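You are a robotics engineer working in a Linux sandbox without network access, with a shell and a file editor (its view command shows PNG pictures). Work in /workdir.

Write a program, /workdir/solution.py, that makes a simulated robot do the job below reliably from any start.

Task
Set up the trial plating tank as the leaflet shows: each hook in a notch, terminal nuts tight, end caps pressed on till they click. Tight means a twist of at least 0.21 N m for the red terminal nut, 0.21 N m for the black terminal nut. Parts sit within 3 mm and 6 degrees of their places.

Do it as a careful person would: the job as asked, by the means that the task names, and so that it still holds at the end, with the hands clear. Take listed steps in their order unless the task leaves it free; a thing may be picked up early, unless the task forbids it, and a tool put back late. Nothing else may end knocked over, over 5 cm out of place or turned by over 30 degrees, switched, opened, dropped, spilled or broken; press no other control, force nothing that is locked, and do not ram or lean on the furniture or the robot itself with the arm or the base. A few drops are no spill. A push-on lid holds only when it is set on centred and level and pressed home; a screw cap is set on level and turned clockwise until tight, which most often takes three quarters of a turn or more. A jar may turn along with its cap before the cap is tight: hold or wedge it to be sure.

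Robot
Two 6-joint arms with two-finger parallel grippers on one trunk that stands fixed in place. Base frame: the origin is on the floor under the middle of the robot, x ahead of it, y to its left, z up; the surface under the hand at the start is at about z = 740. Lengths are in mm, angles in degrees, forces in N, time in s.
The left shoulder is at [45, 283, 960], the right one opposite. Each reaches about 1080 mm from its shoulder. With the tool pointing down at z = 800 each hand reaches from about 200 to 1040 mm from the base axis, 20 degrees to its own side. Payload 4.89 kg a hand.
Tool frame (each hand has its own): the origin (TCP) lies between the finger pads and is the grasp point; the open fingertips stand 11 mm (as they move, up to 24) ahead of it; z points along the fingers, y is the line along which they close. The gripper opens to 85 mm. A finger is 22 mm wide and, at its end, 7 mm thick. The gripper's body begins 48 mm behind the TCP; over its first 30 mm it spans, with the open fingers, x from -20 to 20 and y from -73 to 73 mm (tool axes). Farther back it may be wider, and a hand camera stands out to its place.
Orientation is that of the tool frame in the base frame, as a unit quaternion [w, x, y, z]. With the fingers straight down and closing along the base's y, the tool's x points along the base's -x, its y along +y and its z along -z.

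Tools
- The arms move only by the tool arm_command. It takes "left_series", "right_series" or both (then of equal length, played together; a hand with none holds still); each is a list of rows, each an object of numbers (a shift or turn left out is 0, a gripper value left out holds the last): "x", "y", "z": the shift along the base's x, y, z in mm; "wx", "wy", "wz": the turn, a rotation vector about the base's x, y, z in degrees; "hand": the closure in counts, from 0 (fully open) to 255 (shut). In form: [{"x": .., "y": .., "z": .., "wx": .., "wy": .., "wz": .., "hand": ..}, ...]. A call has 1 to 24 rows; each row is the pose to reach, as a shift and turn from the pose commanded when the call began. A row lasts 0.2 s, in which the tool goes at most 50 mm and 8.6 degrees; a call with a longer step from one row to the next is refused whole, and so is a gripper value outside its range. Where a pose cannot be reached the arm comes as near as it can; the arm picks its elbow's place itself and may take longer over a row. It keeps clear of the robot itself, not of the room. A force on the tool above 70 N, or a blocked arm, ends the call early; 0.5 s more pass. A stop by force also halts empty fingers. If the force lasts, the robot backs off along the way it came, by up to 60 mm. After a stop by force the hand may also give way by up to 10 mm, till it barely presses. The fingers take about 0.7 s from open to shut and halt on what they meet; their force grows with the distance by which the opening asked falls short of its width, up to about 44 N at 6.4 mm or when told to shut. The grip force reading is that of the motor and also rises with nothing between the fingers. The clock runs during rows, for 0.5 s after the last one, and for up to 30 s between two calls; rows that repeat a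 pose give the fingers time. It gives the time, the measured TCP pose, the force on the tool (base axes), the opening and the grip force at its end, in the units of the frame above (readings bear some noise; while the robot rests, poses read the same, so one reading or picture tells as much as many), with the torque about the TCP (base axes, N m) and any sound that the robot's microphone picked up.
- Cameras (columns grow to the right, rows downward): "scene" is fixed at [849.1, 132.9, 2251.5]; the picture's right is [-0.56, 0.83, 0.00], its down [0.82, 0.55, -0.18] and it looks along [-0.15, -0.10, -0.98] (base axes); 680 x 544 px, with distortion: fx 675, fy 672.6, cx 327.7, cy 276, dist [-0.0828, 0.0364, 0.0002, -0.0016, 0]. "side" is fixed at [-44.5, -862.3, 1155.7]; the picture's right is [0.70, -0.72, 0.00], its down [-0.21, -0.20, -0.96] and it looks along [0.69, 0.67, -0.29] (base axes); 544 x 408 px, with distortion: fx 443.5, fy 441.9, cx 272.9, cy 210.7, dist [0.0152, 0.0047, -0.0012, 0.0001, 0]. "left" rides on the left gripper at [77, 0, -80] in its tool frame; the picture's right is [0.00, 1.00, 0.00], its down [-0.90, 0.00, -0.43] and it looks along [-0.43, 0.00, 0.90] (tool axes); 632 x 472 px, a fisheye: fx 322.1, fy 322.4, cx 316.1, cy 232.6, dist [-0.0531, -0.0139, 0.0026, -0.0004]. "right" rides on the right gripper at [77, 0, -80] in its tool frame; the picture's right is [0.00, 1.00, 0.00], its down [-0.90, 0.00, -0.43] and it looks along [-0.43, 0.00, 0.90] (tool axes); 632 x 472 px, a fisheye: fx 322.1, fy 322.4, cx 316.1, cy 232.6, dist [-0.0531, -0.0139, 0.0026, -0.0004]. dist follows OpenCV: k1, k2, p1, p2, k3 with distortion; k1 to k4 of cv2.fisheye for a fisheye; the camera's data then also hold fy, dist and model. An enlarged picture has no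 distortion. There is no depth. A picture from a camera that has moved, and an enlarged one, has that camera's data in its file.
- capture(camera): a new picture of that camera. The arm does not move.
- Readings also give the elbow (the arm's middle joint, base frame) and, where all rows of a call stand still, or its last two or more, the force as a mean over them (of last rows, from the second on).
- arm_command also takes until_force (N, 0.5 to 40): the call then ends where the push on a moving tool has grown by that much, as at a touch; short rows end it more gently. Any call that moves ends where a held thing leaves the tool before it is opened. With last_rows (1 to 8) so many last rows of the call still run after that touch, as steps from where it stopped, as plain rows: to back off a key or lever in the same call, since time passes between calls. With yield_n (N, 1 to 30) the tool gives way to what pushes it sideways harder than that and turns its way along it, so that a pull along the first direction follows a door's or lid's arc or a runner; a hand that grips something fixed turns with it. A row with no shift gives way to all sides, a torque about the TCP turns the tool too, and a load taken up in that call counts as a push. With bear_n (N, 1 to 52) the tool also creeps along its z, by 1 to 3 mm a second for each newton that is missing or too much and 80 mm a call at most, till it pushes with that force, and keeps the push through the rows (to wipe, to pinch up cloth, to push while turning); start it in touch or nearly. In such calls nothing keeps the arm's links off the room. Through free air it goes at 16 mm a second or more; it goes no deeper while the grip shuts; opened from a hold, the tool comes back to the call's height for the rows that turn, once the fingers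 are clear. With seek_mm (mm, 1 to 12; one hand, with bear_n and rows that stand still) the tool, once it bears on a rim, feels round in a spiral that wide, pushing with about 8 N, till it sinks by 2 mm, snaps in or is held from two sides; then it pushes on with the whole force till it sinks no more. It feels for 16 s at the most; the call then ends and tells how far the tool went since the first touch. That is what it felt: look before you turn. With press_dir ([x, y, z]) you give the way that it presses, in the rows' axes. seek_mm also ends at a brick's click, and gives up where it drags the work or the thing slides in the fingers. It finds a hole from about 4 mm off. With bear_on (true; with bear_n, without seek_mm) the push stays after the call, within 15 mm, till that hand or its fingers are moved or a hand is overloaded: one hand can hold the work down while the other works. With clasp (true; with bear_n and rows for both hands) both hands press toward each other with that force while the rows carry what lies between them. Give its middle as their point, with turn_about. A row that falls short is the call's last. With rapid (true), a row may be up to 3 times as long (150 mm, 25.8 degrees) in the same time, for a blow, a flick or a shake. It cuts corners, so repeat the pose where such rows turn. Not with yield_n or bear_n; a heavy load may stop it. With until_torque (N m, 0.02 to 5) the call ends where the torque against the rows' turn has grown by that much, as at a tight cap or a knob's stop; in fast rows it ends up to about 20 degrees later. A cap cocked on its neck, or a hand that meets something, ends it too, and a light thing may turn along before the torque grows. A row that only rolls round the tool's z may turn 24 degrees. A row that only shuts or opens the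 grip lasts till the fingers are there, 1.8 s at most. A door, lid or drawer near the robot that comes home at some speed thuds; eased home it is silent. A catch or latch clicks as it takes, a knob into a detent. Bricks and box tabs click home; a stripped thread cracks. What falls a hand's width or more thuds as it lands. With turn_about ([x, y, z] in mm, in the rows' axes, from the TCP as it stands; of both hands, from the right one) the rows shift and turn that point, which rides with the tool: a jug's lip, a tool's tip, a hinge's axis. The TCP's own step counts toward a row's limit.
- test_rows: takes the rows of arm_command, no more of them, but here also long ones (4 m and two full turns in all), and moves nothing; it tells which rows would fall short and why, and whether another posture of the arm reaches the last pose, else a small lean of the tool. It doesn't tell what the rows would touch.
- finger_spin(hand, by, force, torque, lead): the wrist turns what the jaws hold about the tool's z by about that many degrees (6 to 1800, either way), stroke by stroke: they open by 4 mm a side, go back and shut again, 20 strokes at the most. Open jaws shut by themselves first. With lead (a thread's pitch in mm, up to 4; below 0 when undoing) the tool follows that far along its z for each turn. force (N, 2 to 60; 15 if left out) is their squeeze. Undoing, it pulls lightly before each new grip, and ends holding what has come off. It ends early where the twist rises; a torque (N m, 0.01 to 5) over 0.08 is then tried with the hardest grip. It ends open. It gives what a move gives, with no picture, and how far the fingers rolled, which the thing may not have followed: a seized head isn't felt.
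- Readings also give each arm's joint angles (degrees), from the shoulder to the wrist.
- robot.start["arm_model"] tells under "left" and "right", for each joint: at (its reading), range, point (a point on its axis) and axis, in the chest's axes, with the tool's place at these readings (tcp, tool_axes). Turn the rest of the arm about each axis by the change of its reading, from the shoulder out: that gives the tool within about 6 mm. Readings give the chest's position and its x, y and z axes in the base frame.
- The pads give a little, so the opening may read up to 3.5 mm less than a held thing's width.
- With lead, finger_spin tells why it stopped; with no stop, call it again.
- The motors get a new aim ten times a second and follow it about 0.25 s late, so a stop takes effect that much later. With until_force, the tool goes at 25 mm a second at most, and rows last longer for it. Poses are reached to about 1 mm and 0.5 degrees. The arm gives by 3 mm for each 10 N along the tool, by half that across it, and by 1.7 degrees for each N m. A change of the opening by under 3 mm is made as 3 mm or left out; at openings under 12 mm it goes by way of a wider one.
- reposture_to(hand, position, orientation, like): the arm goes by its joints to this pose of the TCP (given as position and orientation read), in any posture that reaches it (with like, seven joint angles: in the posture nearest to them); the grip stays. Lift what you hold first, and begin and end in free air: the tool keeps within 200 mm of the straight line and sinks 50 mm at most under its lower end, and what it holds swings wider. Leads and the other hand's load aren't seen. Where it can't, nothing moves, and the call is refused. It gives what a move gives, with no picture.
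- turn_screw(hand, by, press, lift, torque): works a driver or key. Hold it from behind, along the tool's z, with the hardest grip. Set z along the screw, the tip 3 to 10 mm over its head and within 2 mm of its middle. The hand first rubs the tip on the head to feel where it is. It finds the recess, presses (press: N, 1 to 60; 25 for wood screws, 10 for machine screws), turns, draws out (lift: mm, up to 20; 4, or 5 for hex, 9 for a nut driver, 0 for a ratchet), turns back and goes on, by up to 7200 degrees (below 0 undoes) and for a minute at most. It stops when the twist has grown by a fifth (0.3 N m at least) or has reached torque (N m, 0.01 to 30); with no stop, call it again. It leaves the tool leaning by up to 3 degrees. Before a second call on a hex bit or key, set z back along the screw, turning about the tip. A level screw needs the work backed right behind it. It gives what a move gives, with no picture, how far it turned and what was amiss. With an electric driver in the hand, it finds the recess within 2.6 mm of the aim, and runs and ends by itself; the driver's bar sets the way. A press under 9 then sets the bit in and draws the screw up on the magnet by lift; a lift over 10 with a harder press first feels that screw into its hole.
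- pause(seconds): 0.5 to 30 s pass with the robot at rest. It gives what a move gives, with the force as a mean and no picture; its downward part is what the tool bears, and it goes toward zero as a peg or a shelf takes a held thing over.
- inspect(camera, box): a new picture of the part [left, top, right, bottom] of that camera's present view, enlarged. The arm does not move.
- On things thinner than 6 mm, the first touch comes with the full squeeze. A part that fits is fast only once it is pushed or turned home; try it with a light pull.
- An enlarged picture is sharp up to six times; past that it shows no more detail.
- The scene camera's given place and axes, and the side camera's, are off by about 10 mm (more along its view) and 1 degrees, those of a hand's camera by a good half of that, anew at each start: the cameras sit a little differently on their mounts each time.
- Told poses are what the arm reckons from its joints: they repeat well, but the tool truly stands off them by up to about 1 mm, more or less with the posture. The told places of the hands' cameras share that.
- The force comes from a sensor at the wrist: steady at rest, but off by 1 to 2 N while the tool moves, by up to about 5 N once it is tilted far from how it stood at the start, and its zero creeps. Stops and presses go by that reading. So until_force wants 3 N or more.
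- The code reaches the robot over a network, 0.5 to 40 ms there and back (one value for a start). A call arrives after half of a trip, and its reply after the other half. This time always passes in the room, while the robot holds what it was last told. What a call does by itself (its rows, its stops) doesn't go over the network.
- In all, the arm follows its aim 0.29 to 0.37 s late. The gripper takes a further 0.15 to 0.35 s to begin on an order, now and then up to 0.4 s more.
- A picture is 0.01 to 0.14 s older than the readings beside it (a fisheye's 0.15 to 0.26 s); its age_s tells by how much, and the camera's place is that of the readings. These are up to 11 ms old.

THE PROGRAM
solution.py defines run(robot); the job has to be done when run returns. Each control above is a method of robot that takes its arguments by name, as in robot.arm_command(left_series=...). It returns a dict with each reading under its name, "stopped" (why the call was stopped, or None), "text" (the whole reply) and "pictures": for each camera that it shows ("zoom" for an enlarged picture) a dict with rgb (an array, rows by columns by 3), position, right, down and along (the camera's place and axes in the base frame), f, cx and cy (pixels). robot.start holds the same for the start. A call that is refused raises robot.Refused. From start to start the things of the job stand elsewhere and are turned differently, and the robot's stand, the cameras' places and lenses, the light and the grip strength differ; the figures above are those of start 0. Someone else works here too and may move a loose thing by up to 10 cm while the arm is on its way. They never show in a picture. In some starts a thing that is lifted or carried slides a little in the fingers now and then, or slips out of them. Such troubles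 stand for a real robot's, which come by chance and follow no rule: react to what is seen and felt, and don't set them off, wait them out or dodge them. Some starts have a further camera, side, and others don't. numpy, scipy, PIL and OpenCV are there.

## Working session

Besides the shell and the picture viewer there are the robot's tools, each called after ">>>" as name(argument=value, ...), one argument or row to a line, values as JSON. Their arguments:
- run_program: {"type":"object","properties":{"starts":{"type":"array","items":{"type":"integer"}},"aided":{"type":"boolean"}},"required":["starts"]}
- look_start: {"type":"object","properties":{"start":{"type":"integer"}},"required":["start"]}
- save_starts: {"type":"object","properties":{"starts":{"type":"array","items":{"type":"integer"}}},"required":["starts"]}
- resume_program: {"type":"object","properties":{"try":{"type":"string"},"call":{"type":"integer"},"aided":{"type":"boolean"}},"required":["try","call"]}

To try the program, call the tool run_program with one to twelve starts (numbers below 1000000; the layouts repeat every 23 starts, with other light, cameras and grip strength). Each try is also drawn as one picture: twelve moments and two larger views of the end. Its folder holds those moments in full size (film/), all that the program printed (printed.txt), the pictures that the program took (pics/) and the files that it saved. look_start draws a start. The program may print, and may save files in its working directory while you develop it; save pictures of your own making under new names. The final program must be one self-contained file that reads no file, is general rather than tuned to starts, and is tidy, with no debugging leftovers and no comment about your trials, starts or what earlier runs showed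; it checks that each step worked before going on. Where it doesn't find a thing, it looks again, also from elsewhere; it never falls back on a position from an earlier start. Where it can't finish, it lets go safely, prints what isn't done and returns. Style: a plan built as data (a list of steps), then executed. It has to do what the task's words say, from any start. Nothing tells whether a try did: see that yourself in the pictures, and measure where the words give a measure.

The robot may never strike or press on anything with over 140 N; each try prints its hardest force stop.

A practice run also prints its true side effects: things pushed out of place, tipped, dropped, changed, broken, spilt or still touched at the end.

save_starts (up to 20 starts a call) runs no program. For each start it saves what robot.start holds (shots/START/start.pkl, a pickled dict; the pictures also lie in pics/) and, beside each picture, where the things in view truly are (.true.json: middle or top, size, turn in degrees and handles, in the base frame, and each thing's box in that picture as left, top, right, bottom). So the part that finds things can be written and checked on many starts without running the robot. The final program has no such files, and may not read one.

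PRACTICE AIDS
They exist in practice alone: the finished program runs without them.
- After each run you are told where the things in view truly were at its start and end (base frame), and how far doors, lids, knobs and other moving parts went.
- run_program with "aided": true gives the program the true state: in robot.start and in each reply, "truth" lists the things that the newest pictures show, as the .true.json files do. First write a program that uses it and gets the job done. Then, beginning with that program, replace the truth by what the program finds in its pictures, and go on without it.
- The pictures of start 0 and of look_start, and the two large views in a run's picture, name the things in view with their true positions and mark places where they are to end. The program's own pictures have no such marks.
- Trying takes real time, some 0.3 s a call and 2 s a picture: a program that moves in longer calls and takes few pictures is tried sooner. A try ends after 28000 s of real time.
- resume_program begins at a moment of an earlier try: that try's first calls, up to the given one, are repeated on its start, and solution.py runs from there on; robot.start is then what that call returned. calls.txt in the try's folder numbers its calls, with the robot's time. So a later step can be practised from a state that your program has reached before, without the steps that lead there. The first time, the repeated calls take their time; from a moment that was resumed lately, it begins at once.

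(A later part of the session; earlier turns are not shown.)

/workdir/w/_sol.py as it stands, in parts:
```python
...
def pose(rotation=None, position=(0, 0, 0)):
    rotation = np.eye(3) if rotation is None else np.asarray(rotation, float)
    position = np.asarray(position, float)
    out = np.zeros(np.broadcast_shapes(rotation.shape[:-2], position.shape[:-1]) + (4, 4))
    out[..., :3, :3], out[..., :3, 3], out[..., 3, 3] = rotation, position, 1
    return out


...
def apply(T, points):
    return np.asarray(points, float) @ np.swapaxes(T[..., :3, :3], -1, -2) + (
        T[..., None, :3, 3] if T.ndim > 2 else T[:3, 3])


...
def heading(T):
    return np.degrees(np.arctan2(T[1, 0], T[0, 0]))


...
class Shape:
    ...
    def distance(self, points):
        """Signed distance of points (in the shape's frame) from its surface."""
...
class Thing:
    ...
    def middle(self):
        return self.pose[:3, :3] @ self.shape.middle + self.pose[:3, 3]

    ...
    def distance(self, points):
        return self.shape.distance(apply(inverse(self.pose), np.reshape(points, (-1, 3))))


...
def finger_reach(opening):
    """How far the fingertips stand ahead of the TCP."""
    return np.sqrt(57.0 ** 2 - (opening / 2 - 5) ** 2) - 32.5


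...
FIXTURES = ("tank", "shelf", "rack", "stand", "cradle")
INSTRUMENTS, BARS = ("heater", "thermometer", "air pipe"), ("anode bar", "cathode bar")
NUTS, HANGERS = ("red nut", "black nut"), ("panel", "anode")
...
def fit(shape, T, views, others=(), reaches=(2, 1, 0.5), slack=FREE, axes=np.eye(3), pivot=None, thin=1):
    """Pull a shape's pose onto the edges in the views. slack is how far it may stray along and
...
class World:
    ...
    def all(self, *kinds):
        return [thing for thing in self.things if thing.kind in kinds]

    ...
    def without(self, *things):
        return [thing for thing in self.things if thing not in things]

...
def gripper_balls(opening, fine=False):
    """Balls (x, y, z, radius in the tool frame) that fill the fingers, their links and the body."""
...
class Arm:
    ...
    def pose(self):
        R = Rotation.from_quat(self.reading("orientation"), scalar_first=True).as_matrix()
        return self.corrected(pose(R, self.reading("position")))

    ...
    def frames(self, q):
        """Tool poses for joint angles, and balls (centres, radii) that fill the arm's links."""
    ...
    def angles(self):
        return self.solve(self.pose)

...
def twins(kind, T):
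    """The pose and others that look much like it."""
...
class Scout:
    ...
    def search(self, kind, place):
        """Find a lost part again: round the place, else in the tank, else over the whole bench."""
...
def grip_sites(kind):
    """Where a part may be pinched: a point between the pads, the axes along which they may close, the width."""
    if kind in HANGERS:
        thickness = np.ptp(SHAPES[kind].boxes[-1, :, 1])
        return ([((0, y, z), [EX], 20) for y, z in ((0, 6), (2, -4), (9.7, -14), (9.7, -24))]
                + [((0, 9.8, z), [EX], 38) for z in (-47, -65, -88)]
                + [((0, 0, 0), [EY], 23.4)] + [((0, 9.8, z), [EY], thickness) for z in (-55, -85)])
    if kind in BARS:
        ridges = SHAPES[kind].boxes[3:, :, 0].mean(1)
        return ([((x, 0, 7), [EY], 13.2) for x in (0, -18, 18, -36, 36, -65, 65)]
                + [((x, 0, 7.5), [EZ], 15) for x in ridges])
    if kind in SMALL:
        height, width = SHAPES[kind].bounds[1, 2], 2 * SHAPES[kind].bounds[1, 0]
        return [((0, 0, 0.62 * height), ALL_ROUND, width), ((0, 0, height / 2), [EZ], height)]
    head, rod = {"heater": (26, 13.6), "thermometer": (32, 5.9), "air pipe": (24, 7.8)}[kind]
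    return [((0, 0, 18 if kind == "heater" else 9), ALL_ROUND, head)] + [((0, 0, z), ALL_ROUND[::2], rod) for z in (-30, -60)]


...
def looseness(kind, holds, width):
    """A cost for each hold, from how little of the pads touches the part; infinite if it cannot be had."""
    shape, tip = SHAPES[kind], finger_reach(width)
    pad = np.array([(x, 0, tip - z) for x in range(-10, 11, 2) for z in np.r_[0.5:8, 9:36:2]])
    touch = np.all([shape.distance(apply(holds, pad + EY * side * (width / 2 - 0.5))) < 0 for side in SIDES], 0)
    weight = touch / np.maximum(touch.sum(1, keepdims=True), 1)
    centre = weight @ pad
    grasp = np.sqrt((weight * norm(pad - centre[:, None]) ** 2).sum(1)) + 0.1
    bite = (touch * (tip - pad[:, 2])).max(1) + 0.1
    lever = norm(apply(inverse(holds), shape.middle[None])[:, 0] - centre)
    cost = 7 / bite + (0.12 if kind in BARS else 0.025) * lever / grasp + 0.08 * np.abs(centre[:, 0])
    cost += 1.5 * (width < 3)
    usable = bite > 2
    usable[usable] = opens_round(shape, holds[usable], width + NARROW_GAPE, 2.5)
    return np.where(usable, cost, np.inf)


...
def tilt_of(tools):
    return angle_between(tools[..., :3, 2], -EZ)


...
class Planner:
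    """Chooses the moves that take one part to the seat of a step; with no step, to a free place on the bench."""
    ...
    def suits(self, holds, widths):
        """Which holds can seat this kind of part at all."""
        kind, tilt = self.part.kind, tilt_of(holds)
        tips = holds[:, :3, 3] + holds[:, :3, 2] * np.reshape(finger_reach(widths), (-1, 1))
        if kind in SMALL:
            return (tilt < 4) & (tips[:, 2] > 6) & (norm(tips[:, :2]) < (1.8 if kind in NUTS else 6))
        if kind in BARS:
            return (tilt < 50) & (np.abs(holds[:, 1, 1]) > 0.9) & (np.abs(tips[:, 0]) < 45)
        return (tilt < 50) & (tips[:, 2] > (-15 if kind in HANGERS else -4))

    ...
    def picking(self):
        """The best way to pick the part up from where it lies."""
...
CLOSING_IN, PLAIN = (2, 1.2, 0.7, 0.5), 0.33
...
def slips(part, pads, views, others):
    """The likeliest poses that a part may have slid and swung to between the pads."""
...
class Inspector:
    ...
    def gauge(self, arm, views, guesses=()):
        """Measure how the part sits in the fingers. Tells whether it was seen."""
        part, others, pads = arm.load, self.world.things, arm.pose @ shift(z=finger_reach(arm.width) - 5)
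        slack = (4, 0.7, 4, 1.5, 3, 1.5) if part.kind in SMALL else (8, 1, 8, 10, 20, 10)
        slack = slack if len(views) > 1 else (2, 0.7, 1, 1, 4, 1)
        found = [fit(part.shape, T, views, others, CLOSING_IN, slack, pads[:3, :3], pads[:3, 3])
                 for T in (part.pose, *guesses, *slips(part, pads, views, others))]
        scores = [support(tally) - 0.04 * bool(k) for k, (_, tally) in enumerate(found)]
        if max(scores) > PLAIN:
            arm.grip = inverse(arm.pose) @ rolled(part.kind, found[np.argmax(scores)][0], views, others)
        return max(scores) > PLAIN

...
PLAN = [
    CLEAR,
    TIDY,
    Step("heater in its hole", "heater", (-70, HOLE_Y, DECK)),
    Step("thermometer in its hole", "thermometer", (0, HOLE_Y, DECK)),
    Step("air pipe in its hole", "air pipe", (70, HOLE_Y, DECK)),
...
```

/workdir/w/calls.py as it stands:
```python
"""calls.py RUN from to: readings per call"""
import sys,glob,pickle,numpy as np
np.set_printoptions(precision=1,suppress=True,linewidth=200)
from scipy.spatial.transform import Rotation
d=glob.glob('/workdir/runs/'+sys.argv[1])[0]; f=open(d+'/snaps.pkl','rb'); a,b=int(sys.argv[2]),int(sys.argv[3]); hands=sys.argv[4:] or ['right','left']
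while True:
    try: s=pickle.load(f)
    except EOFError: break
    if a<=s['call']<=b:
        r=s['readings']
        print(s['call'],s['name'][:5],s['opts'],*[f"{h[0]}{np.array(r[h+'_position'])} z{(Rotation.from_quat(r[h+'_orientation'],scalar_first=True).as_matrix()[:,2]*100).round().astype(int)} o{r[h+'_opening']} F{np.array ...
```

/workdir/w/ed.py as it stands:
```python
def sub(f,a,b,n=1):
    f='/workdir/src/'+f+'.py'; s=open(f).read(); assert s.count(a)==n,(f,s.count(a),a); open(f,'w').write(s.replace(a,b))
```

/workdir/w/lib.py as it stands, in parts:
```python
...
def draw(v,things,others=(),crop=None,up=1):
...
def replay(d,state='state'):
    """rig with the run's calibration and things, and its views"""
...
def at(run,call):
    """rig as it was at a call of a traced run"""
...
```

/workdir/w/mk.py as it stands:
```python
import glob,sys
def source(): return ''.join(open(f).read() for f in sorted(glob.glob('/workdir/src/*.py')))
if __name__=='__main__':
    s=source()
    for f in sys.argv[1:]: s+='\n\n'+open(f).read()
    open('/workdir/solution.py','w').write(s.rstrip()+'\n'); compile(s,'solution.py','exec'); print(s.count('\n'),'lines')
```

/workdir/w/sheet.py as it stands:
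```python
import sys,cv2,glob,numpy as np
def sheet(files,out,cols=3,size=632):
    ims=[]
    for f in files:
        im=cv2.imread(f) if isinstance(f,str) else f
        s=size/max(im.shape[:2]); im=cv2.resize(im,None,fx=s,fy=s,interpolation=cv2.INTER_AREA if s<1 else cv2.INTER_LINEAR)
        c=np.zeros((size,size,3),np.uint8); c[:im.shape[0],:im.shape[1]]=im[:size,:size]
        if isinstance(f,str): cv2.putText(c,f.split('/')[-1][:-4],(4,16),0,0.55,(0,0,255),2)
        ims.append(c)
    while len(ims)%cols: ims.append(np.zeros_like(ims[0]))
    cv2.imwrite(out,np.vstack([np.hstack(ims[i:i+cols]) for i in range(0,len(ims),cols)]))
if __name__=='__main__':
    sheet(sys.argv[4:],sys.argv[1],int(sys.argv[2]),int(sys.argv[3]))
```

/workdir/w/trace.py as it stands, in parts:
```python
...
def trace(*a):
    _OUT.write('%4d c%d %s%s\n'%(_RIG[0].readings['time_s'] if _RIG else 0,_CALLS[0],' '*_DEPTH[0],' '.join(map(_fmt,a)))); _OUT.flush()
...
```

```bash
cd /workdir && export OMP_NUM_THREADS=1 OPENBLAS_NUM_THREADS=1 && cat > w/e1.py <<'E'
from ed import sub
sub('70_grips','for x in (0, -18, 18, -36, 36, -65, 65)]','for x in (0, -12, 12, -24, 24, -38, 38, -65, 65)]')
sub('70_grips','''    cost = 7 / bite + (0.12 if kind in BARS else 0.025) * lever / grasp + 0.08 * np.abs(centre[:, 0])
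    cost += 1.5 * (width < 3)
''','''    cost = 7 / bite + (0.12 if kind in BARS else 0.025) * lever / grasp + 0.08 * np.abs(centre[:, 0])
    cost += 1.5 * (width < 3) + (kind in BARS) * np.minimum((lever / 28) ** 2, 3)
''')
sub('70_grips','(np.abs(tips[:, 0]) < 45)','(np.abs(tips[:, 0]) < 30)')
sub('78_inspect','''        found = [fit(part.shape, T, views, others, CLOSING_IN, slack, pads[:3, :3], pads[:3, 3])
                 for T in (part.pose, *guesses, *slips(part, pads, views, others))]''','''        mirrored = twins(part.kind, part.pose)[1:2] if part.kind in HANGERS and len(views) > 1 else ()
        found = [fit(part.shape, T, views, others, CLOSING_IN, slack, pads[:3, :3], pads[:3, 3])
                 for T in (part.pose, *guesses, *mirrored, *slips(part, pads, views, others))]''')
E
cd w && python3 e1.py && cd .. && python3 w/lib.py && cat > w/t8.py <<'E'
from lib import *
for run,call in (('024_start48',320),('024_start53',None),('024_start50',None),('022_start38',None),('022_start36',None)):
    if call is None:
        import re
        L=open(f'/workdir/runs/{run}/trace.txt').read().split('\n')
        call=[int(re.search(r' c(\d+) ',l)[1]) for l in L if re.search(r'> pick pick \w+ bar .*tip\[-?(3[2-9]|[4-6]\d)',l)][-1]
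    rig=at(run,call); W=rig.world; step=next(s for s in PLAN if s.kind and not any(t.seat is s for t in W.things)); t0=time.time()
    for p in [p for p in W.loose if p.kind==step.kind]:
        m=Planner(rig,p,step).picking(); h=m.hold
        print(run,call,step.label,p.middle.round(),'c%.1f'%m.cost,m.action and (h[:3,3]+h[:3,2]*finger_reach(m.width)).round(),m.action and m.arm.name,m.action and round(float(tilt_of(m.pose@h))),[(t.kind,round(float(t.distance(p.middle)[0]))) for t in W.without(p) if t.distance(p.middle)[0]<45],'%.0fs'%(time.time()-t0),flush=True)
E
python3 w/t8.py; python3 w/tr.py '024_start49' 5 5 -v 2>&1 | cut -c1-330 | head -14
```

```text
024_start48 320 back anode bar [637. 378. 747.] c3.9 [-23.   0.   5.] left 30 [] 2s
024_start53 332 back anode bar [732.  71. 761.] c8.9 [-64.   0.   6.] right 45 [] 3s
022_start38 421 cathode bar [684. 458. 748.] c9.4 [-65.   0.   7.] left 45 [('stand', 40)] 1s
022_start36 950 back anode bar [774.  37. 762.] c7.9 [-31.   0.  -0.] left 45 [('cradle', 21)] 3s
024_start49 
#5@941
 c558 > pick pick anode bar l c9.5 w13 tip[-66,0,5] rel15 tilt15 at[721,208,754] narrow | sight True 0.59 [-0.7,0.3,0.2] n25 | touch 12 4.51 | touch 8 4.47
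 c573 > confirm <anode bar [722,207,766] z[-0.01,-0.01,1.0] s0.69> | = confirm True
 c582 ! pick the anode bar did not come free
 c582 > pick pick anode bar l c9.3 w13 tip[-67,0,1] rel15 tilt15 at[722,207,754] | sight True 0.61 [-0.5,-0.1,0.2] n26 | touch 12 4.89 | touch 8 1.68
 c595 > confirm <anode bar [722,207,763] z[-0.01,-0.01,1.0] s0.64> | = confirm True
 c604 ! pick the anode bar did not come free
 c604 > pick pick anode bar l c11.2 w13 tip[-66,0,4] rel15 tilt15 at[722,207,755] | sight True 0.62 [-0.5,-0.0,0.2] n27 | touch 8 46.85 | touch 8 63.38
 c619 > confirm <anode bar [677,209,806] z[-0.0,-0.02,1.0] s0.65>
 c634 > comb [677.45,208.58,754.25] 110 None n5 | = find [<anode bar [683,208,762] z[-0.0,0.0,1.0] s0.65>] | = confirm False
 c652 ! pick the anode bar did not come free
 c652 > pick pick anode bar l c7.0 w15 tip[0,-1,3] rel7 tilt8 at[683,208,754] | sight True 0.58 [0.5,-0.0,0.3] n28 | gauge 2 0.68 0.68 [-0.1,-0.5,-0.3,-3.1,-0.3,1.6] n29
 c669 > put_down rest anode bar l c4.6 w14 tip[0,-1,4] rel5 tilt5 at[400,300,741] | touch 4 5.29
```

```bash
cd /workdir && cat > w/e1.py <<'E'
from ed import sub
sub('70_grips','np.minimum((lever / 28) ** 2, 3)','np.minimum((lever / 28) ** 2, 1.5)')
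E
cd w && python3 e1.py && cd .. && cat w/tr.py | head -40; for s in 47 52; do python3 w/tr.py "024_start$s" | sed -e 's/the held thing left the tool[^>]*>/DROP>/g; s/<c[0-9]* the [a-z]* arm [^>]*DROP>//g; s/arm_command stopped in row [0-9]* ([a-z]* hand): //g' | cut -c500-3000; done
```

```text
"""tr.py run [from-step [to-step]]: compact trace; only unusual values unless -v"""
import sys,re,glob
v='-v' in sys.argv; a=[x for x in sys.argv[1:] if x!='-v']
lo,hi=(int(a[1]) if len(a)>1 else -3),(int(a[2]) if len(a)>2 else int(a[1]) if len(a)>1 else 99)
for d in sorted(glob.glob('/workdir/runs/'+a[0])):
  out=[]; step=-1; last=None
  for line in open(d+'/trace.txt'):
    m=re.match(r'\s*(\d+) c(\d+) +(.*)',line)
    if not m: out.append('\n'+line.rstrip()[:150]); continue
    t,c,r=m.groups(); r=r.replace(', ',','); w=r.split()
    if w[0]=='STEP': step=int(w[1])
    if not lo<=step<=hi: continue
    nums=lambda s:[float(x) for x in re.findall(r'-?\d+\.?\d*',s)]
    if w[0]=='STEP': s=f'\n#{step}@{t}' if v else f' #{step}'
    elif v: s=(f'\n c{c} ' if w[0] in '>!' else ' | ')+re.sub(r' (front|back|middle|black|cathode|heater in|thermometer in|air pipe in|panel at|whatever).*$','',r if w[0]!='>' else r[:2]+r[2:].split(' ',1)[0]+' '+r[r.index(' ',2)+1:] if ' ' in r[2:] else r) if w[0]=='>' and ' at[' not in r else (f'\n c{c} ' if w[0] in '>!' else ' | ')+re.sub(r'(at\[.*?\]( drop\d)?( narrow)?).*',r'\1',r)
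    elif w[0]=='>':
        s={'pick':' k','hand_over':'h','put_down':'r','seat':'s','slide':' SLIDE','confirm':'(cf','comb':'(comb)','search':'(SEARCH)','relocate':'(reloc)','review':' review','look_again':'(AGAIN)'}[w[1]]
        if w[1]=='slide': s+=w[3]
    elif w[0]=='=': s=(')' if w[2]=='True' else ' no)') if w[1]=='confirm' else f'[{" ".join(w[2:])}]' if w[1]=='find' and step>=0 else ''
    elif w[0]=='!': s=f'<c{c} {" ".join(w[2:])[:110]}>'
    elif w[0] in('sight','unshifted'): s='' if w[1]=='True' and float(w[2])>0.42 else f'<{w[0][:5]} {w[1][0]} {w[2]} {w[-1]}>'
    elif w[0]=='gauge':
        n=nums(w[4]); s='' if w[1]=='2' and float(w[3])>0.45 and max(map(abs,n[:3]))<2 and max(map(abs,n[3:]))<3.5 else f'<g{" ".join(w[1:])}>'
    elif w[0]=='align': s='' if float(w[1])>0.45 and w[2]!='None' and max(map(abs,nums(w[2])))<2.6 else f'<al {w[1]} {w[2]}>'
    elif w[0]=='shows_seated': n=nums(w[3]) if len(w)>4 else [9]; s='' if w[1]=='True' and float(w[2])>0.45 and max(map(abs,n[:3]))<1.8 else f'<ss {" ".join(w[1:])}>'
    elif w[0]=='lower': s=f'{float(w[1]):.0f},'
    elif w[0]=='spin': s=''
    elif w[0]=='touch': s='' if w[1] in('28','4') else f'<t{w[1]}:{float(w[2]):.0f}>'
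    elif w[0]=='tighten': s='T'
    elif w[0]=='STOPPED': s='' if 'torque asked' in r else f'<c{c} {r[8:150]}>'
    elif w[0]=='HEARD': s='*' if w[1]=='snap' else f'<{r}>'
    elif w[0]=='END': s=f' END@{t}'
    elif w[0]=='missing': s='' if w[1]=='{}' else r
    else: s=f'<{r}>'
    if s!=last or len(s)<6: out.append(s)
    last=s
  txt=re.sub(r'( #\d+){4,}(?= #| END| review)',' ..',''.join(out))
  print(d.split('/')[-1],txt[:6000 if v else 2500])
>]](cf) no)<c926 the fingers did not get hold of the black nut> kr(cf) kr(cf) ks8,T #8(AGAIN)(SEARCH)(comb)[[<red nut [599,-558,753] z[-0.71,-0.7,0.0] s0.56>]] kr(cf) ks<g2 0.44 0.44 [-0.4,0.3,-0.4,-0.3,1.1,0.0] n48>8,T #9 ks<g2 0.51 0.52 [-0.0,-0.2,-2.1,0.1,-0.0,0.0] n52>4,* #10 ks4,* #11 kr<c1469 DROP><HEARD thud><LOAD right 0.00 18.00 <cap [431,-114,852] z[0.0,-0.0,1.0] s0.00>>(SEARCH)(comb)[[<cap [502,-189,749] z[0.02,-0.02,-1.0] s0.60>]] kr(cf) k<t8:1>r(cf) ks3,* #12 khs0, #13 k<unshi F 0.43 n77><g2 0.72 0.72 [-0.2,-10.0,-2.6,8.2,0.1,-1.2] n78>hs<g2 0.55 0.56 [-1.1,-0.2,-2.4,-0.4,1.0,-0.8] n80>-1, #14 SLIDEtank(reloc)(cf(comb)[[<panel [467,-104,754] z[-0.25,0.97,-0.0] s0.59>]] no) kh<g2 0.68 0.68 [-0.9,-0.1,-2.6,0.2,-1.9,-0.4] n85>s<g2 0.54 0.61 [1.2,0.2,3.1,-0.1,1.3,0.3] n86>s<g2 0.59 0.59 [0.6,-0.0,-2.1,0.1,0.2,0.0] n88>0, #15 kh<g2 0.66 0.66 [-0.4,1.1,-5.4,0.6,-0.1,-0.8] n92>hs-1, #16 khs-1, #17 k<shut 19.90><g2 0.17 0.31 [0.0,0.0,0.0,0.0,0.0,0.0] n104>r(cf(comb)[[<anode [360,2,744] z[0.2,-0.96,0.22] s0.59>]] no) khs-1, #18 k<sight F 0.46 n111>(cf) khs<g2 0.51 0.52 [-0.6,-0.1,-4.0,-0.7,-1.6,-0.6] n115>s-2, #-1 SLIDEtank(reloc) review<ss False 0.40 [-0.2,0.9,0.3,-0.0,0.1,-22.1] n119><ss False 0.61 [-0.1,0.7,0.3,-0.2,-0.1,-22.9] n120>(cf)<ss True 0.35 [-0.2,1.6,-1.1,-0.6,-0.4,-75.0] n121><ss True 0.45 [-0.2,-0.5,0.5,0.0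,0.3,2.1] n124><ss True 0.45 [0.7,0.1,0.1,-0.1,0.5,0.4] n126><ss True 0.38 [1.0,0.5,-0.3,-0.3,0.2,0.7] n128><ss True 0.36 [0.8,0.1,-0.4,-0.1,-0.4,0.4] n129> #-2 #-1 #0 ks1, .. #-1 review<ss True 0.35 [-0.2,1
gers did not get hold of the red nut> ks9,T #9 ks3,* #10 ks4,* #11 k<shut 18.00><g2 0.47 0.53 [-0.7,0.1,1.1,-0.2,5.4,-0.2] n56>r(cf) ks4,* #12 khs1, #13 k<sight F 0.12 n67>(cf(comb)[[<panel [1007,-412,760] z[0.01,-0.98,-0.19] s0.64>]] no) SLIDErack(reloc)(cf) kr(cf) kh<g2 0.71 0.72 [-0.1,-2.7,-0.6,2.6,-0.6,1.8] n73>s<al 0.45 [0.0,0.4]>2, #14 k<shut 2.00><g2 0.02 0.50 [6.8,-56.4,-31.3,41.0,2.9,5.8] n78>r(cf(comb)[[<panel [578,149,760] z[0.96,-0.22,-0.19] s0.68>]] no) k<c1178 stopped in row 9 (right hand): DROP><LOAD right 0.00 2.00 <panel [578,149,800] z[0.95,-0.22,-0.2] s0.00>>(SEARCH)(comb)[[<panel [575,150,760] z[0.95,-0.24,-0.19] s0.60>]] khs-0, #15 k<t8:71>(cf)<c1266 the fingers did not get hold of the anode> k<t8:74>(cf)<c1282 the fingers did not get hold of the anode> k<t8:57>(cf)<c1300 the fingers did not get hold of the anode> khs0, #16 k<t8:22>(cf)<c1367 the fingers did not get hold of the anode> kr(cf) khs9,9,11,9,13,12,<c1468 the anode does not go into its seat>s<g2 0.49 0.65 [0.2,0.2,-8.4,-0.3,0.2,-0.1] n104>s1, #17 kr(cf) k<c1539 stopped in row 14 (right hand): DROP><LOAD right 0.00 38.00 <anode [497,1,807] z[0.77,-0.6,0.22] s0.00>>(SEARCH)(comb)[[<anode [513,56,744] z[0.96,0.17,0.21] s0.57>]] kh<c1574 DROP><c1574 the right arm did not get there (stopped in row 9 (righ
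```

```bash
cd /workdir && python3 w/tr.py '024_start52' 15 16 -v 2>&1 | cut -c1-400 | head -30;  python3 w/calls.py 024_start52 1250 1258 2>&1 | cut -c1-200
```

```text
024_start52 
#15@2727
 c1246 > pick pick anode r c4.1 w38 tip[0,0,-68] rel75 tilt3 at[754,-368,754] | sight True 0.63 [0.2,-0.9,0.3] n86 | touch 8 71.05
 c1257 > confirm <anode [769,-327,744] z[-0.33,-0.92,0.2] s0.72> | = confirm True
 c1266 ! pick the fingers did not get hold of the anode
 c1266 > pick pick anode r c4.7 w38 tip[0,7,-90] rel60 tilt18 at[754,-369,753] | sight True 0.65 [-0.3,0.1,-0.2] n87 | touch 8 73.84
 c1275 > confirm <anode [769,-326,744] z[-0.34,-0.92,0.22] s0.74> | = confirm True
 c1282 ! pick the fingers did not get hold of the anode
 c1282 > pick pick anode r c4.9 w38 tip[0,8,-48] rel75 tilt3 at[754,-368,754] | sight True 0.66 [-0.6,-0.4,-0.5] n88 | touch 8 57.47
 c1291 > confirm <anode [769,-326,743] z[-0.34,-0.92,0.21] s0.77> | = confirm True
 c1300 ! pick the fingers did not get hold of the anode
 c1300 > pick pick anode r c5.5 w38 tip[0,10,-47] rel75 tilt3 at[608,-21,753] | sight True 0.67 [-0.8,-0.1,-0.3] n89 | unshifted True 0.67 38.10 n90
 c1313 > hand_over pass anode l c3.0 w23 tip[0,0,-10] rel0 tilt38 at[621,177,945] | gauge 2 0.80 0.80 [-0.4,0.4,0.2,-0.1,-0.1,0.2] n91
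 c1327 > seat seat anode l c0.0 w23 tip[0,0,-9] rel0 tilt0 at[750,70,872] | align 0.56 [-0.1,1.2] [[-0.8,0.4]] | gauge 2 0.65 0.65 [-0.2,0.1,0.2,0.3,-0.2,0.3] n92 | align 0.63 [0.2,0.4] [[-0.5,-0.3]] | gauge 2 0.64 0.64 [-0.5,0.2,-0.4,0.5,-0.1,-3.0] n93 | lower 0.24 [5.2,-1.1,-4.9] | align 0.46 [-0.2,1.3] [[-1.4,0.5]] | shows_seated True 0.62 [1.5,-0.1,-0.2,0.1,0.3,1.2] n94
#16@2899
 c1348 > pick pick anode r c5.4 w20 tip[0,-10,3] rel75 tilt3 at[754,-368,754] | sight True 0.65 [-0.5,-0.3,-0.0] n95 | touch 8 21.75
 c1358 > confirm <anode [769,-326,744] z[-0.33,-0.92,0.21] s0.72> | = confirm True
 c1367 ! pick the fingers did not get hold of the anode
 c1367 > pick pick anode r c6.1 w20 tip[0,0,-14] rel90 tilt12 at[754,-368,754] | sight True 0.64 [-0.4,0.0,0.4] n96 | unshifted True 0.60 20.10 n97
 c1379 > put_down rest anode r c4.6 w20 tip[0,0,-14] rel90 tilt13 at[513,-41,755] | unshifted True 0.67 20.10 n98 | touch 4 4.71
 c1386 > confirm <anode [496,0,744] z[0.36,-0.91,0.22] s0.72> | = confirm True
 c1395 > pick pick anode l c4.0 w38 tip[0,0,-50] rel75 tilt3 at[513,-41,754] | sight True 0.73 [0.5,-0.9,0.4] n99 | unshifted True 0.74 38.10 n100
 c1409 > hand_over pass anode r c3.0 w23 tip[0,0,-10] rel0 tilt38 at[630,-174,945] | gauge 2 0.78 0.78 [-0.3,0.7,-0.1,-0.5,-0.1,0.0] n101
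 c1423 > seat seat anode r c0.0 w23 tip[-1,0,-10] rel0 tilt0 at[750,-10,872] | align 0.66 [-0.2,-0.2] [[-0.1,-0.3]] | gauge 2 0.67 0.67 [-0.7,-0.1,-0.3,0.1,0.1,0.3] n102 | align 0.62 [0.1,-0.5] [[0.1,-0.1]] | gauge 2 0.59 0.60 [0.1,-0.3,-0.1,0.1,0.2,-0.3] n103 | lower 8.72 [1.8,0.0,0.4] | lower 8.91 [1.7,0.0,0.3] | lower 10.92 [4.1,3.3,-1.8] | lower 8.91 [1.9,-0.2,0.2] | lower 13.32 [1.8,2.4,-0.7]
 c1468 ! seat the anode does not go into its seat
 c1469 > seat seat anode r c1.4 w23 tip[0,0,-9] rel0 tilt0 at[750,-10,872] | align 0.65 [-0.0,-0.4] [[0.0,-0.4]] | gauge 2 0.49 0.65 [0.2,0.2,-8.4,-0.3,0.2,-0.1] n104
 c1475 > seat seat anode r c0.7 w23 tip[0,0,-1] rel0 tilt0 at[750,-10,872] | align 0.66 [-0.2,-0.9] [[-0.1,-0.3]] | gauge 2 0.68 0.68 [-0.0,0.0,0.5,-0.0,-0.4,0.1] n105 | align 0.61 [0.0,-0.5] [[0.2,-0.2]] | gauge 2 0.58 0.58 [0.2,-0.2,-0.1,0.0,0.4,-0.2] n106 | lower 0.75 [1.4,-0.1,0.9] | align 0.68 [-0.1,-0.3] [[0.2,-0.1]] | shows_seated True 0.62 [-0.4,-0.4,-0.3,-0.2,-0.4,0.3] n107
1250 arm_c {} r[ 776.8 -311.   834.4] z[   0    6 -100] o52.0 F[1.6 1.4 3.2] q[ -3  40   0  81 122  86 107] l[ 400.3  559.8 1130.5] z[   0    0 -100] o32.8 F[ 0.2 -1.8 -1.7] q[-44 -20   0 108  88  90 
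1251 pause {'seconds': 0.5} r[ 776.5 -311.3  834.1] z[   1    6 -100] o52.0 F[ 1.1 -0.4  2.8] q[ -3  40   0  82 122  87 107] l[ 400.   560.  1130.6] z[   0    0 -100] o32.8 F[ 0.  -1.5 -1.8] q[-44 -20
1253 arm_c {} r[ 776.9 -312.1  834.5] z[   0    7 -100] o52.0 F[0.4 1.7 5.5] q[ -3  41   0  81 122  86 106] l[ 400.   559.9 1130.6] z[   0    0 -100] o32.8 F[ 0.1 -1.5 -1.8] q[-44 -20   0 108  88  90 
1254 arm_c {} r[ 776.3 -312.7  834. ] z[   1    6 -100] o52.4 F[1.6 2.3 8.3] q[ -3  40   0  82 122  86 107] l[ 400.   560.  1130.6] z[   0    0 -100] o32.8 F[ 0.  -1.6 -1.7] q[-44 -20   0 108  88  90 
1255 arm_c {} r[ 776.4 -312.6  833.9] z[   0    6 -100] o52.4 F[ 0.6  2.6 10.6] q[ -3  41   0  82 122  86 107] l[ 399.9  560.  1130.6] z[   0    0 -100] o32.8 F[-0.1 -1.6 -1.8] q[-44 -20   0 108  88  
1256 arm_c {'until_force': 8} r[ 776.  -313.   833.7] z[   0    6 -100] o52.0 F[0.8 0.3 2.5] q[ -3  40   0  82 122  86 107] l[ 400.1  559.9 1130.5] z[   0    0 -100] o32.8 F[-0.2 -1.7 -1.8] q[-44 -20 
1257 arm_c {'until_force': 15} r[ 775.8 -313.3  834.2] z[  -1    7 -100] o52.0 F[0.9 1.6 5.5] q[ -4  41   0  81 121  86 107] l[ 400.   560.  1130.6] z[   0    0 -100] o32.8 F[ 0.  -1.7 -2. ] q[-44 -20
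1258 arm_c {} r[ 754.9 -358.5  892.9] z[  6  23 -97] o52.0 F[ 2.  -0.7  0.6] q[-11  32   0  87 120  76 128] l[ 400.2  559.8 1130.6] z[   0    0 -100] o32.8 F[-0.3 -1.8 -2.1] q[-44 -20   0 108  88  90 
```

```bash
cd /workdir && export OMP_NUM_THREADS=1 OPENBLAS_NUM_THREADS=1 && cat w/sh.py; cat > w/t9.py <<'E'
from lib import *
rig=at('024_start52',1252); W=rig.world; arm=[a for a in rig.arms if a.name=='right'][0]
for t in W.things:
    if t.kind in FIXTURES or t in W.loose: print(t.kind,t.middle.round(),round(float(heading(t.pose))),t.home is not None)
b=gripper_balls(52,True); c=apply(arm.pose,b[:,:3])
for t in W.things:
    g=(t.distance(c)-b[:,3]); 
    if g.min()<25: print('near',t.kind,g.min(),b[g.argmin()])
cs,r=arm.frames(arm.angles[None])[1:]
print([(t.kind,round(float((t.distance(cs[0])-r).min()))) for t in W.things if (t.distance(cs[0])-r).min()<60])
print(W.clutter.query(c)[0].min())
E
python3 w/t9.py; python3 w/sh.py 024_start52 1257 3; grep -n "SLIDE\|slide\|relocate" runs/024_start52/trace.txt | cut -c1-160
```

```text
import json,sys,glob,os
sys.path.insert(0,'/workdir/w')
from sheet import sheet
r=glob.glob('/workdir/runs/'+sys.argv[1])[0]; c0=int(sys.argv[2]); n=int(sys.argv[3]) if len(sys.argv)>3 else 6
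meta=json.load(open(f'{r}/log.json'))['views']
fs=sorted(glob.glob(f'{r}/pics/*zoom.png'),key=lambda f:int(os.path.basename(f).split('_')[0]))
sheet([f for f,m in zip(fs,meta) if m['call']>c0][:n],'/workdir/w/a.png',3,int(sys.argv[4]) if len(sys.argv)>4 else 360)
tank [825.  31. 810.] -90 False
shelf [1206.   31. 1489.] 0 False
rack [ 897. -379.  796.] 88 True
stand [859. 421. 794.] -80 False
anode [ 769. -326.  745.] -20 False
anode [1048. -311.  744.] 71 False
anode [ 938. -405.  797.] -139 False
anode [650. -37. 744.] -112 False
cradle [846. 281. 746.] 6 False
near rack 21.431385040283203 [ 13.    53.   -29.51   8.5 ]
[]
49.35821759067832
43: 395 c284 > slide slide rack r c13.8 w10 tip[-113, 0, 100] rel0 tilt0 at[897, -380, 739] narrow parts that lie too near the tank moved into the open while it
44: 440 c297  > relocate <rack [897, -380, 796] z[0.0, -0.0, 1.0] s0.68>
57: 510 c349 > slide slide rack r c4.1 w10 tip[-113, 0, 100] rel0 tilt0 at[900, -270, 739] narrow whatever was slid aside back in its place
58: 539 c361  > relocate <rack [900, -269, 797] z[0.0, -0.0, 1.0] s0.68>
261:2240 c994 > slide slide rack r c11.6 w10 tip[-113, 0, 100] rel0 tilt0 at[897, -379, 739] narrow panel at 0 mm
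262:2279 c1006  > relocate <rack [897, -379, 797] z[0.0, -0.0, 1.0] s0.68>
432:3421 c1644 > slide slide rack r c14.8 w14 tip[0, 33, 103] rel0 tilt0 at[737, -374, 739] narrow back anode at 40 mm
435:3473 c1653  > relocate <rack [897, -379, 796] z[0.0, -0.0, 1.0] s0.68>
437:3492 c1668 ! slide the fingers did not get hold of the rack
461:3684 c1760 > slide slide rack r c4.2 w10 tip[-113, 0, 100] rel0 tilt0 at[900, -270, 739] narrow whatever was slid aside back in its place
462:3719 c1773  > relocate <rack [900, -269, 797] z[0.0, -0.0, 1.0] s0.68>
```

View /workdir/w/a.png

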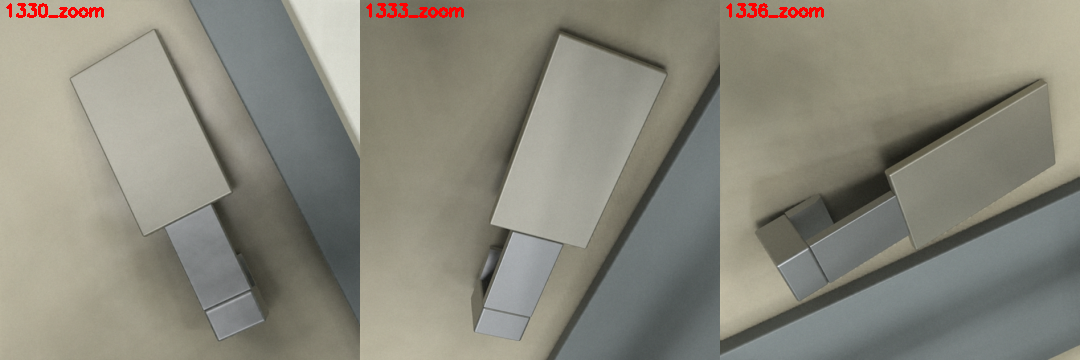

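```bash
cd /workdir && export OMP_NUM_THREADS=1 OPENBLAS_NUM_THREADS=1 && cat > w/t9.py <<'E'
from lib import *
d='/workdir/runs/024_start52'
rig,V=replay(d,'survey'); W=at('024_start52',1252).world
vs=[v for v in V['all'] if 1644<v.meta['call']<1670][:4]+[v for v in V['all'] if 1250<v.meta['call']<1254][:1]+[V['over'][19]]
ims=[cv2.resize(draw(v,W.all('rack'),()),(520,400)) for v in vs]
cv2.imwrite('/workdir/w/a.png',np.vstack([np.hstack(ims[:3]),np.hstack(ims[3:6])]))
E
python3 w/t9.py; python3 w/calls.py 024_start52 1644 1654 right 2>&1 | cut -c1-200
```

```text
1645 arm_c {} r[ 846.9  -30.6 1061. ] z[  1  66 -75] o52.4 F[ 2.7 -2.   3. ] q[ 7 48  0 44 98 49 96]  
1646 arm_c {} r[ 846.9  -30.6 1061. ] z[  1  66 -75] o24.5 F[ 2.8 -1.9  3.3] q[ 7 48  0 44 98 49 96]  
1647 arm_c {} r[ 864.  -377.6  936.9] z[   0    1 -100] o24.5 F[ 1.2  0.6 -0.3] q[ -7  47   0  54 101  90  85]  
1648 arm_c {} r[ 863.9 -378.   936.4] z[  -1   -1 -100] o24.5 F[1.6 0.  0. ] q[ -6  47   0  54 100  90  85]  
1649 arm_c {} r[ 863.9 -377.9  937.5] z[   0    0 -100] o24.5 F[ 2.  -0.3  0.1] q[ -7  46   0  54 101  90  85]  
1650 arm_c {} r[ 864.7 -378.3  936.5] z[   0    0 -100] o24.5 F[1.3 0.1 0.1] q[ -7  47   0  54 101  90  85]  
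1651 arm_c {'until_force': 8} r[ 863.8 -378.4  872.4] z[   0    0 -100] o24.5 F[1.  0.1 0.3] q[ -7  49   0  59 108  90  85] stopped in row 18 (right hand): the force on the tool change 
1652 arm_c {'until_force': 4} r[ 863.9 -378.4  872.4] z[   0    0 -100] o24.5 F[1.1 0.1 0.7] q[ -7  49   0  59 108  90  85] stopped in row 4 (right hand): the force on the tool changed 
1653 arm_c {'until_force': 15} r[ 863.4 -378.   936.5] z[  -1    0 -100] o24.5 F[ 0.7  0.2 -0.6] q[ -7  47   0  54 100  90  85]  
1654 arm_c {} r[ 839.6 -452.8 1084.8] z[ 28  35 -89] o24.5 F[ 1.4 -1.7  1. ] q[-20  31   0  65 105  65 118]  
```

View /workdir/w/a.png

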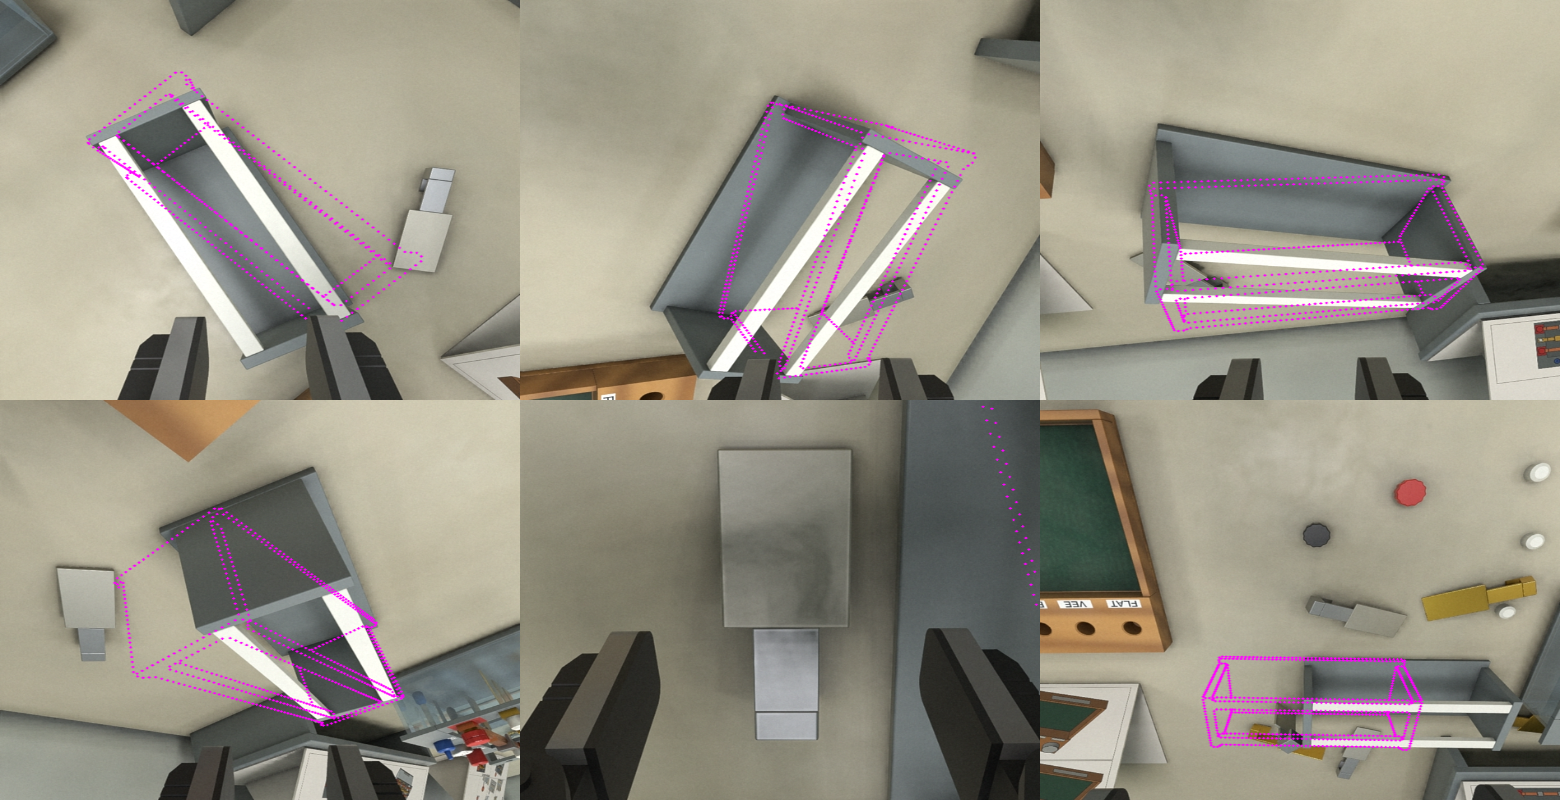

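```bash
cd /workdir; ls; wc -l src/*
```

```text
cache
pics
runs
shots
solution.py
src
src_ctx4
src_ctx6
src_ctx7
src_ctx8
start0
w
   129 src/00_head.py
   149 src/10_shape.py
    83 src/15_models.py
   173 src/20_fit.py
   108 src/30_world.py
   354 src/40_arm.py
   158 src/50_lines.py
   321 src/55_detect.py
   256 src/60_scout.py
   466 src/70_grips.py
    99 src/75_room.py
   131 src/78_inspect.py
   386 src/80_work.py
    46 src/90_job.py
  2859 total
```

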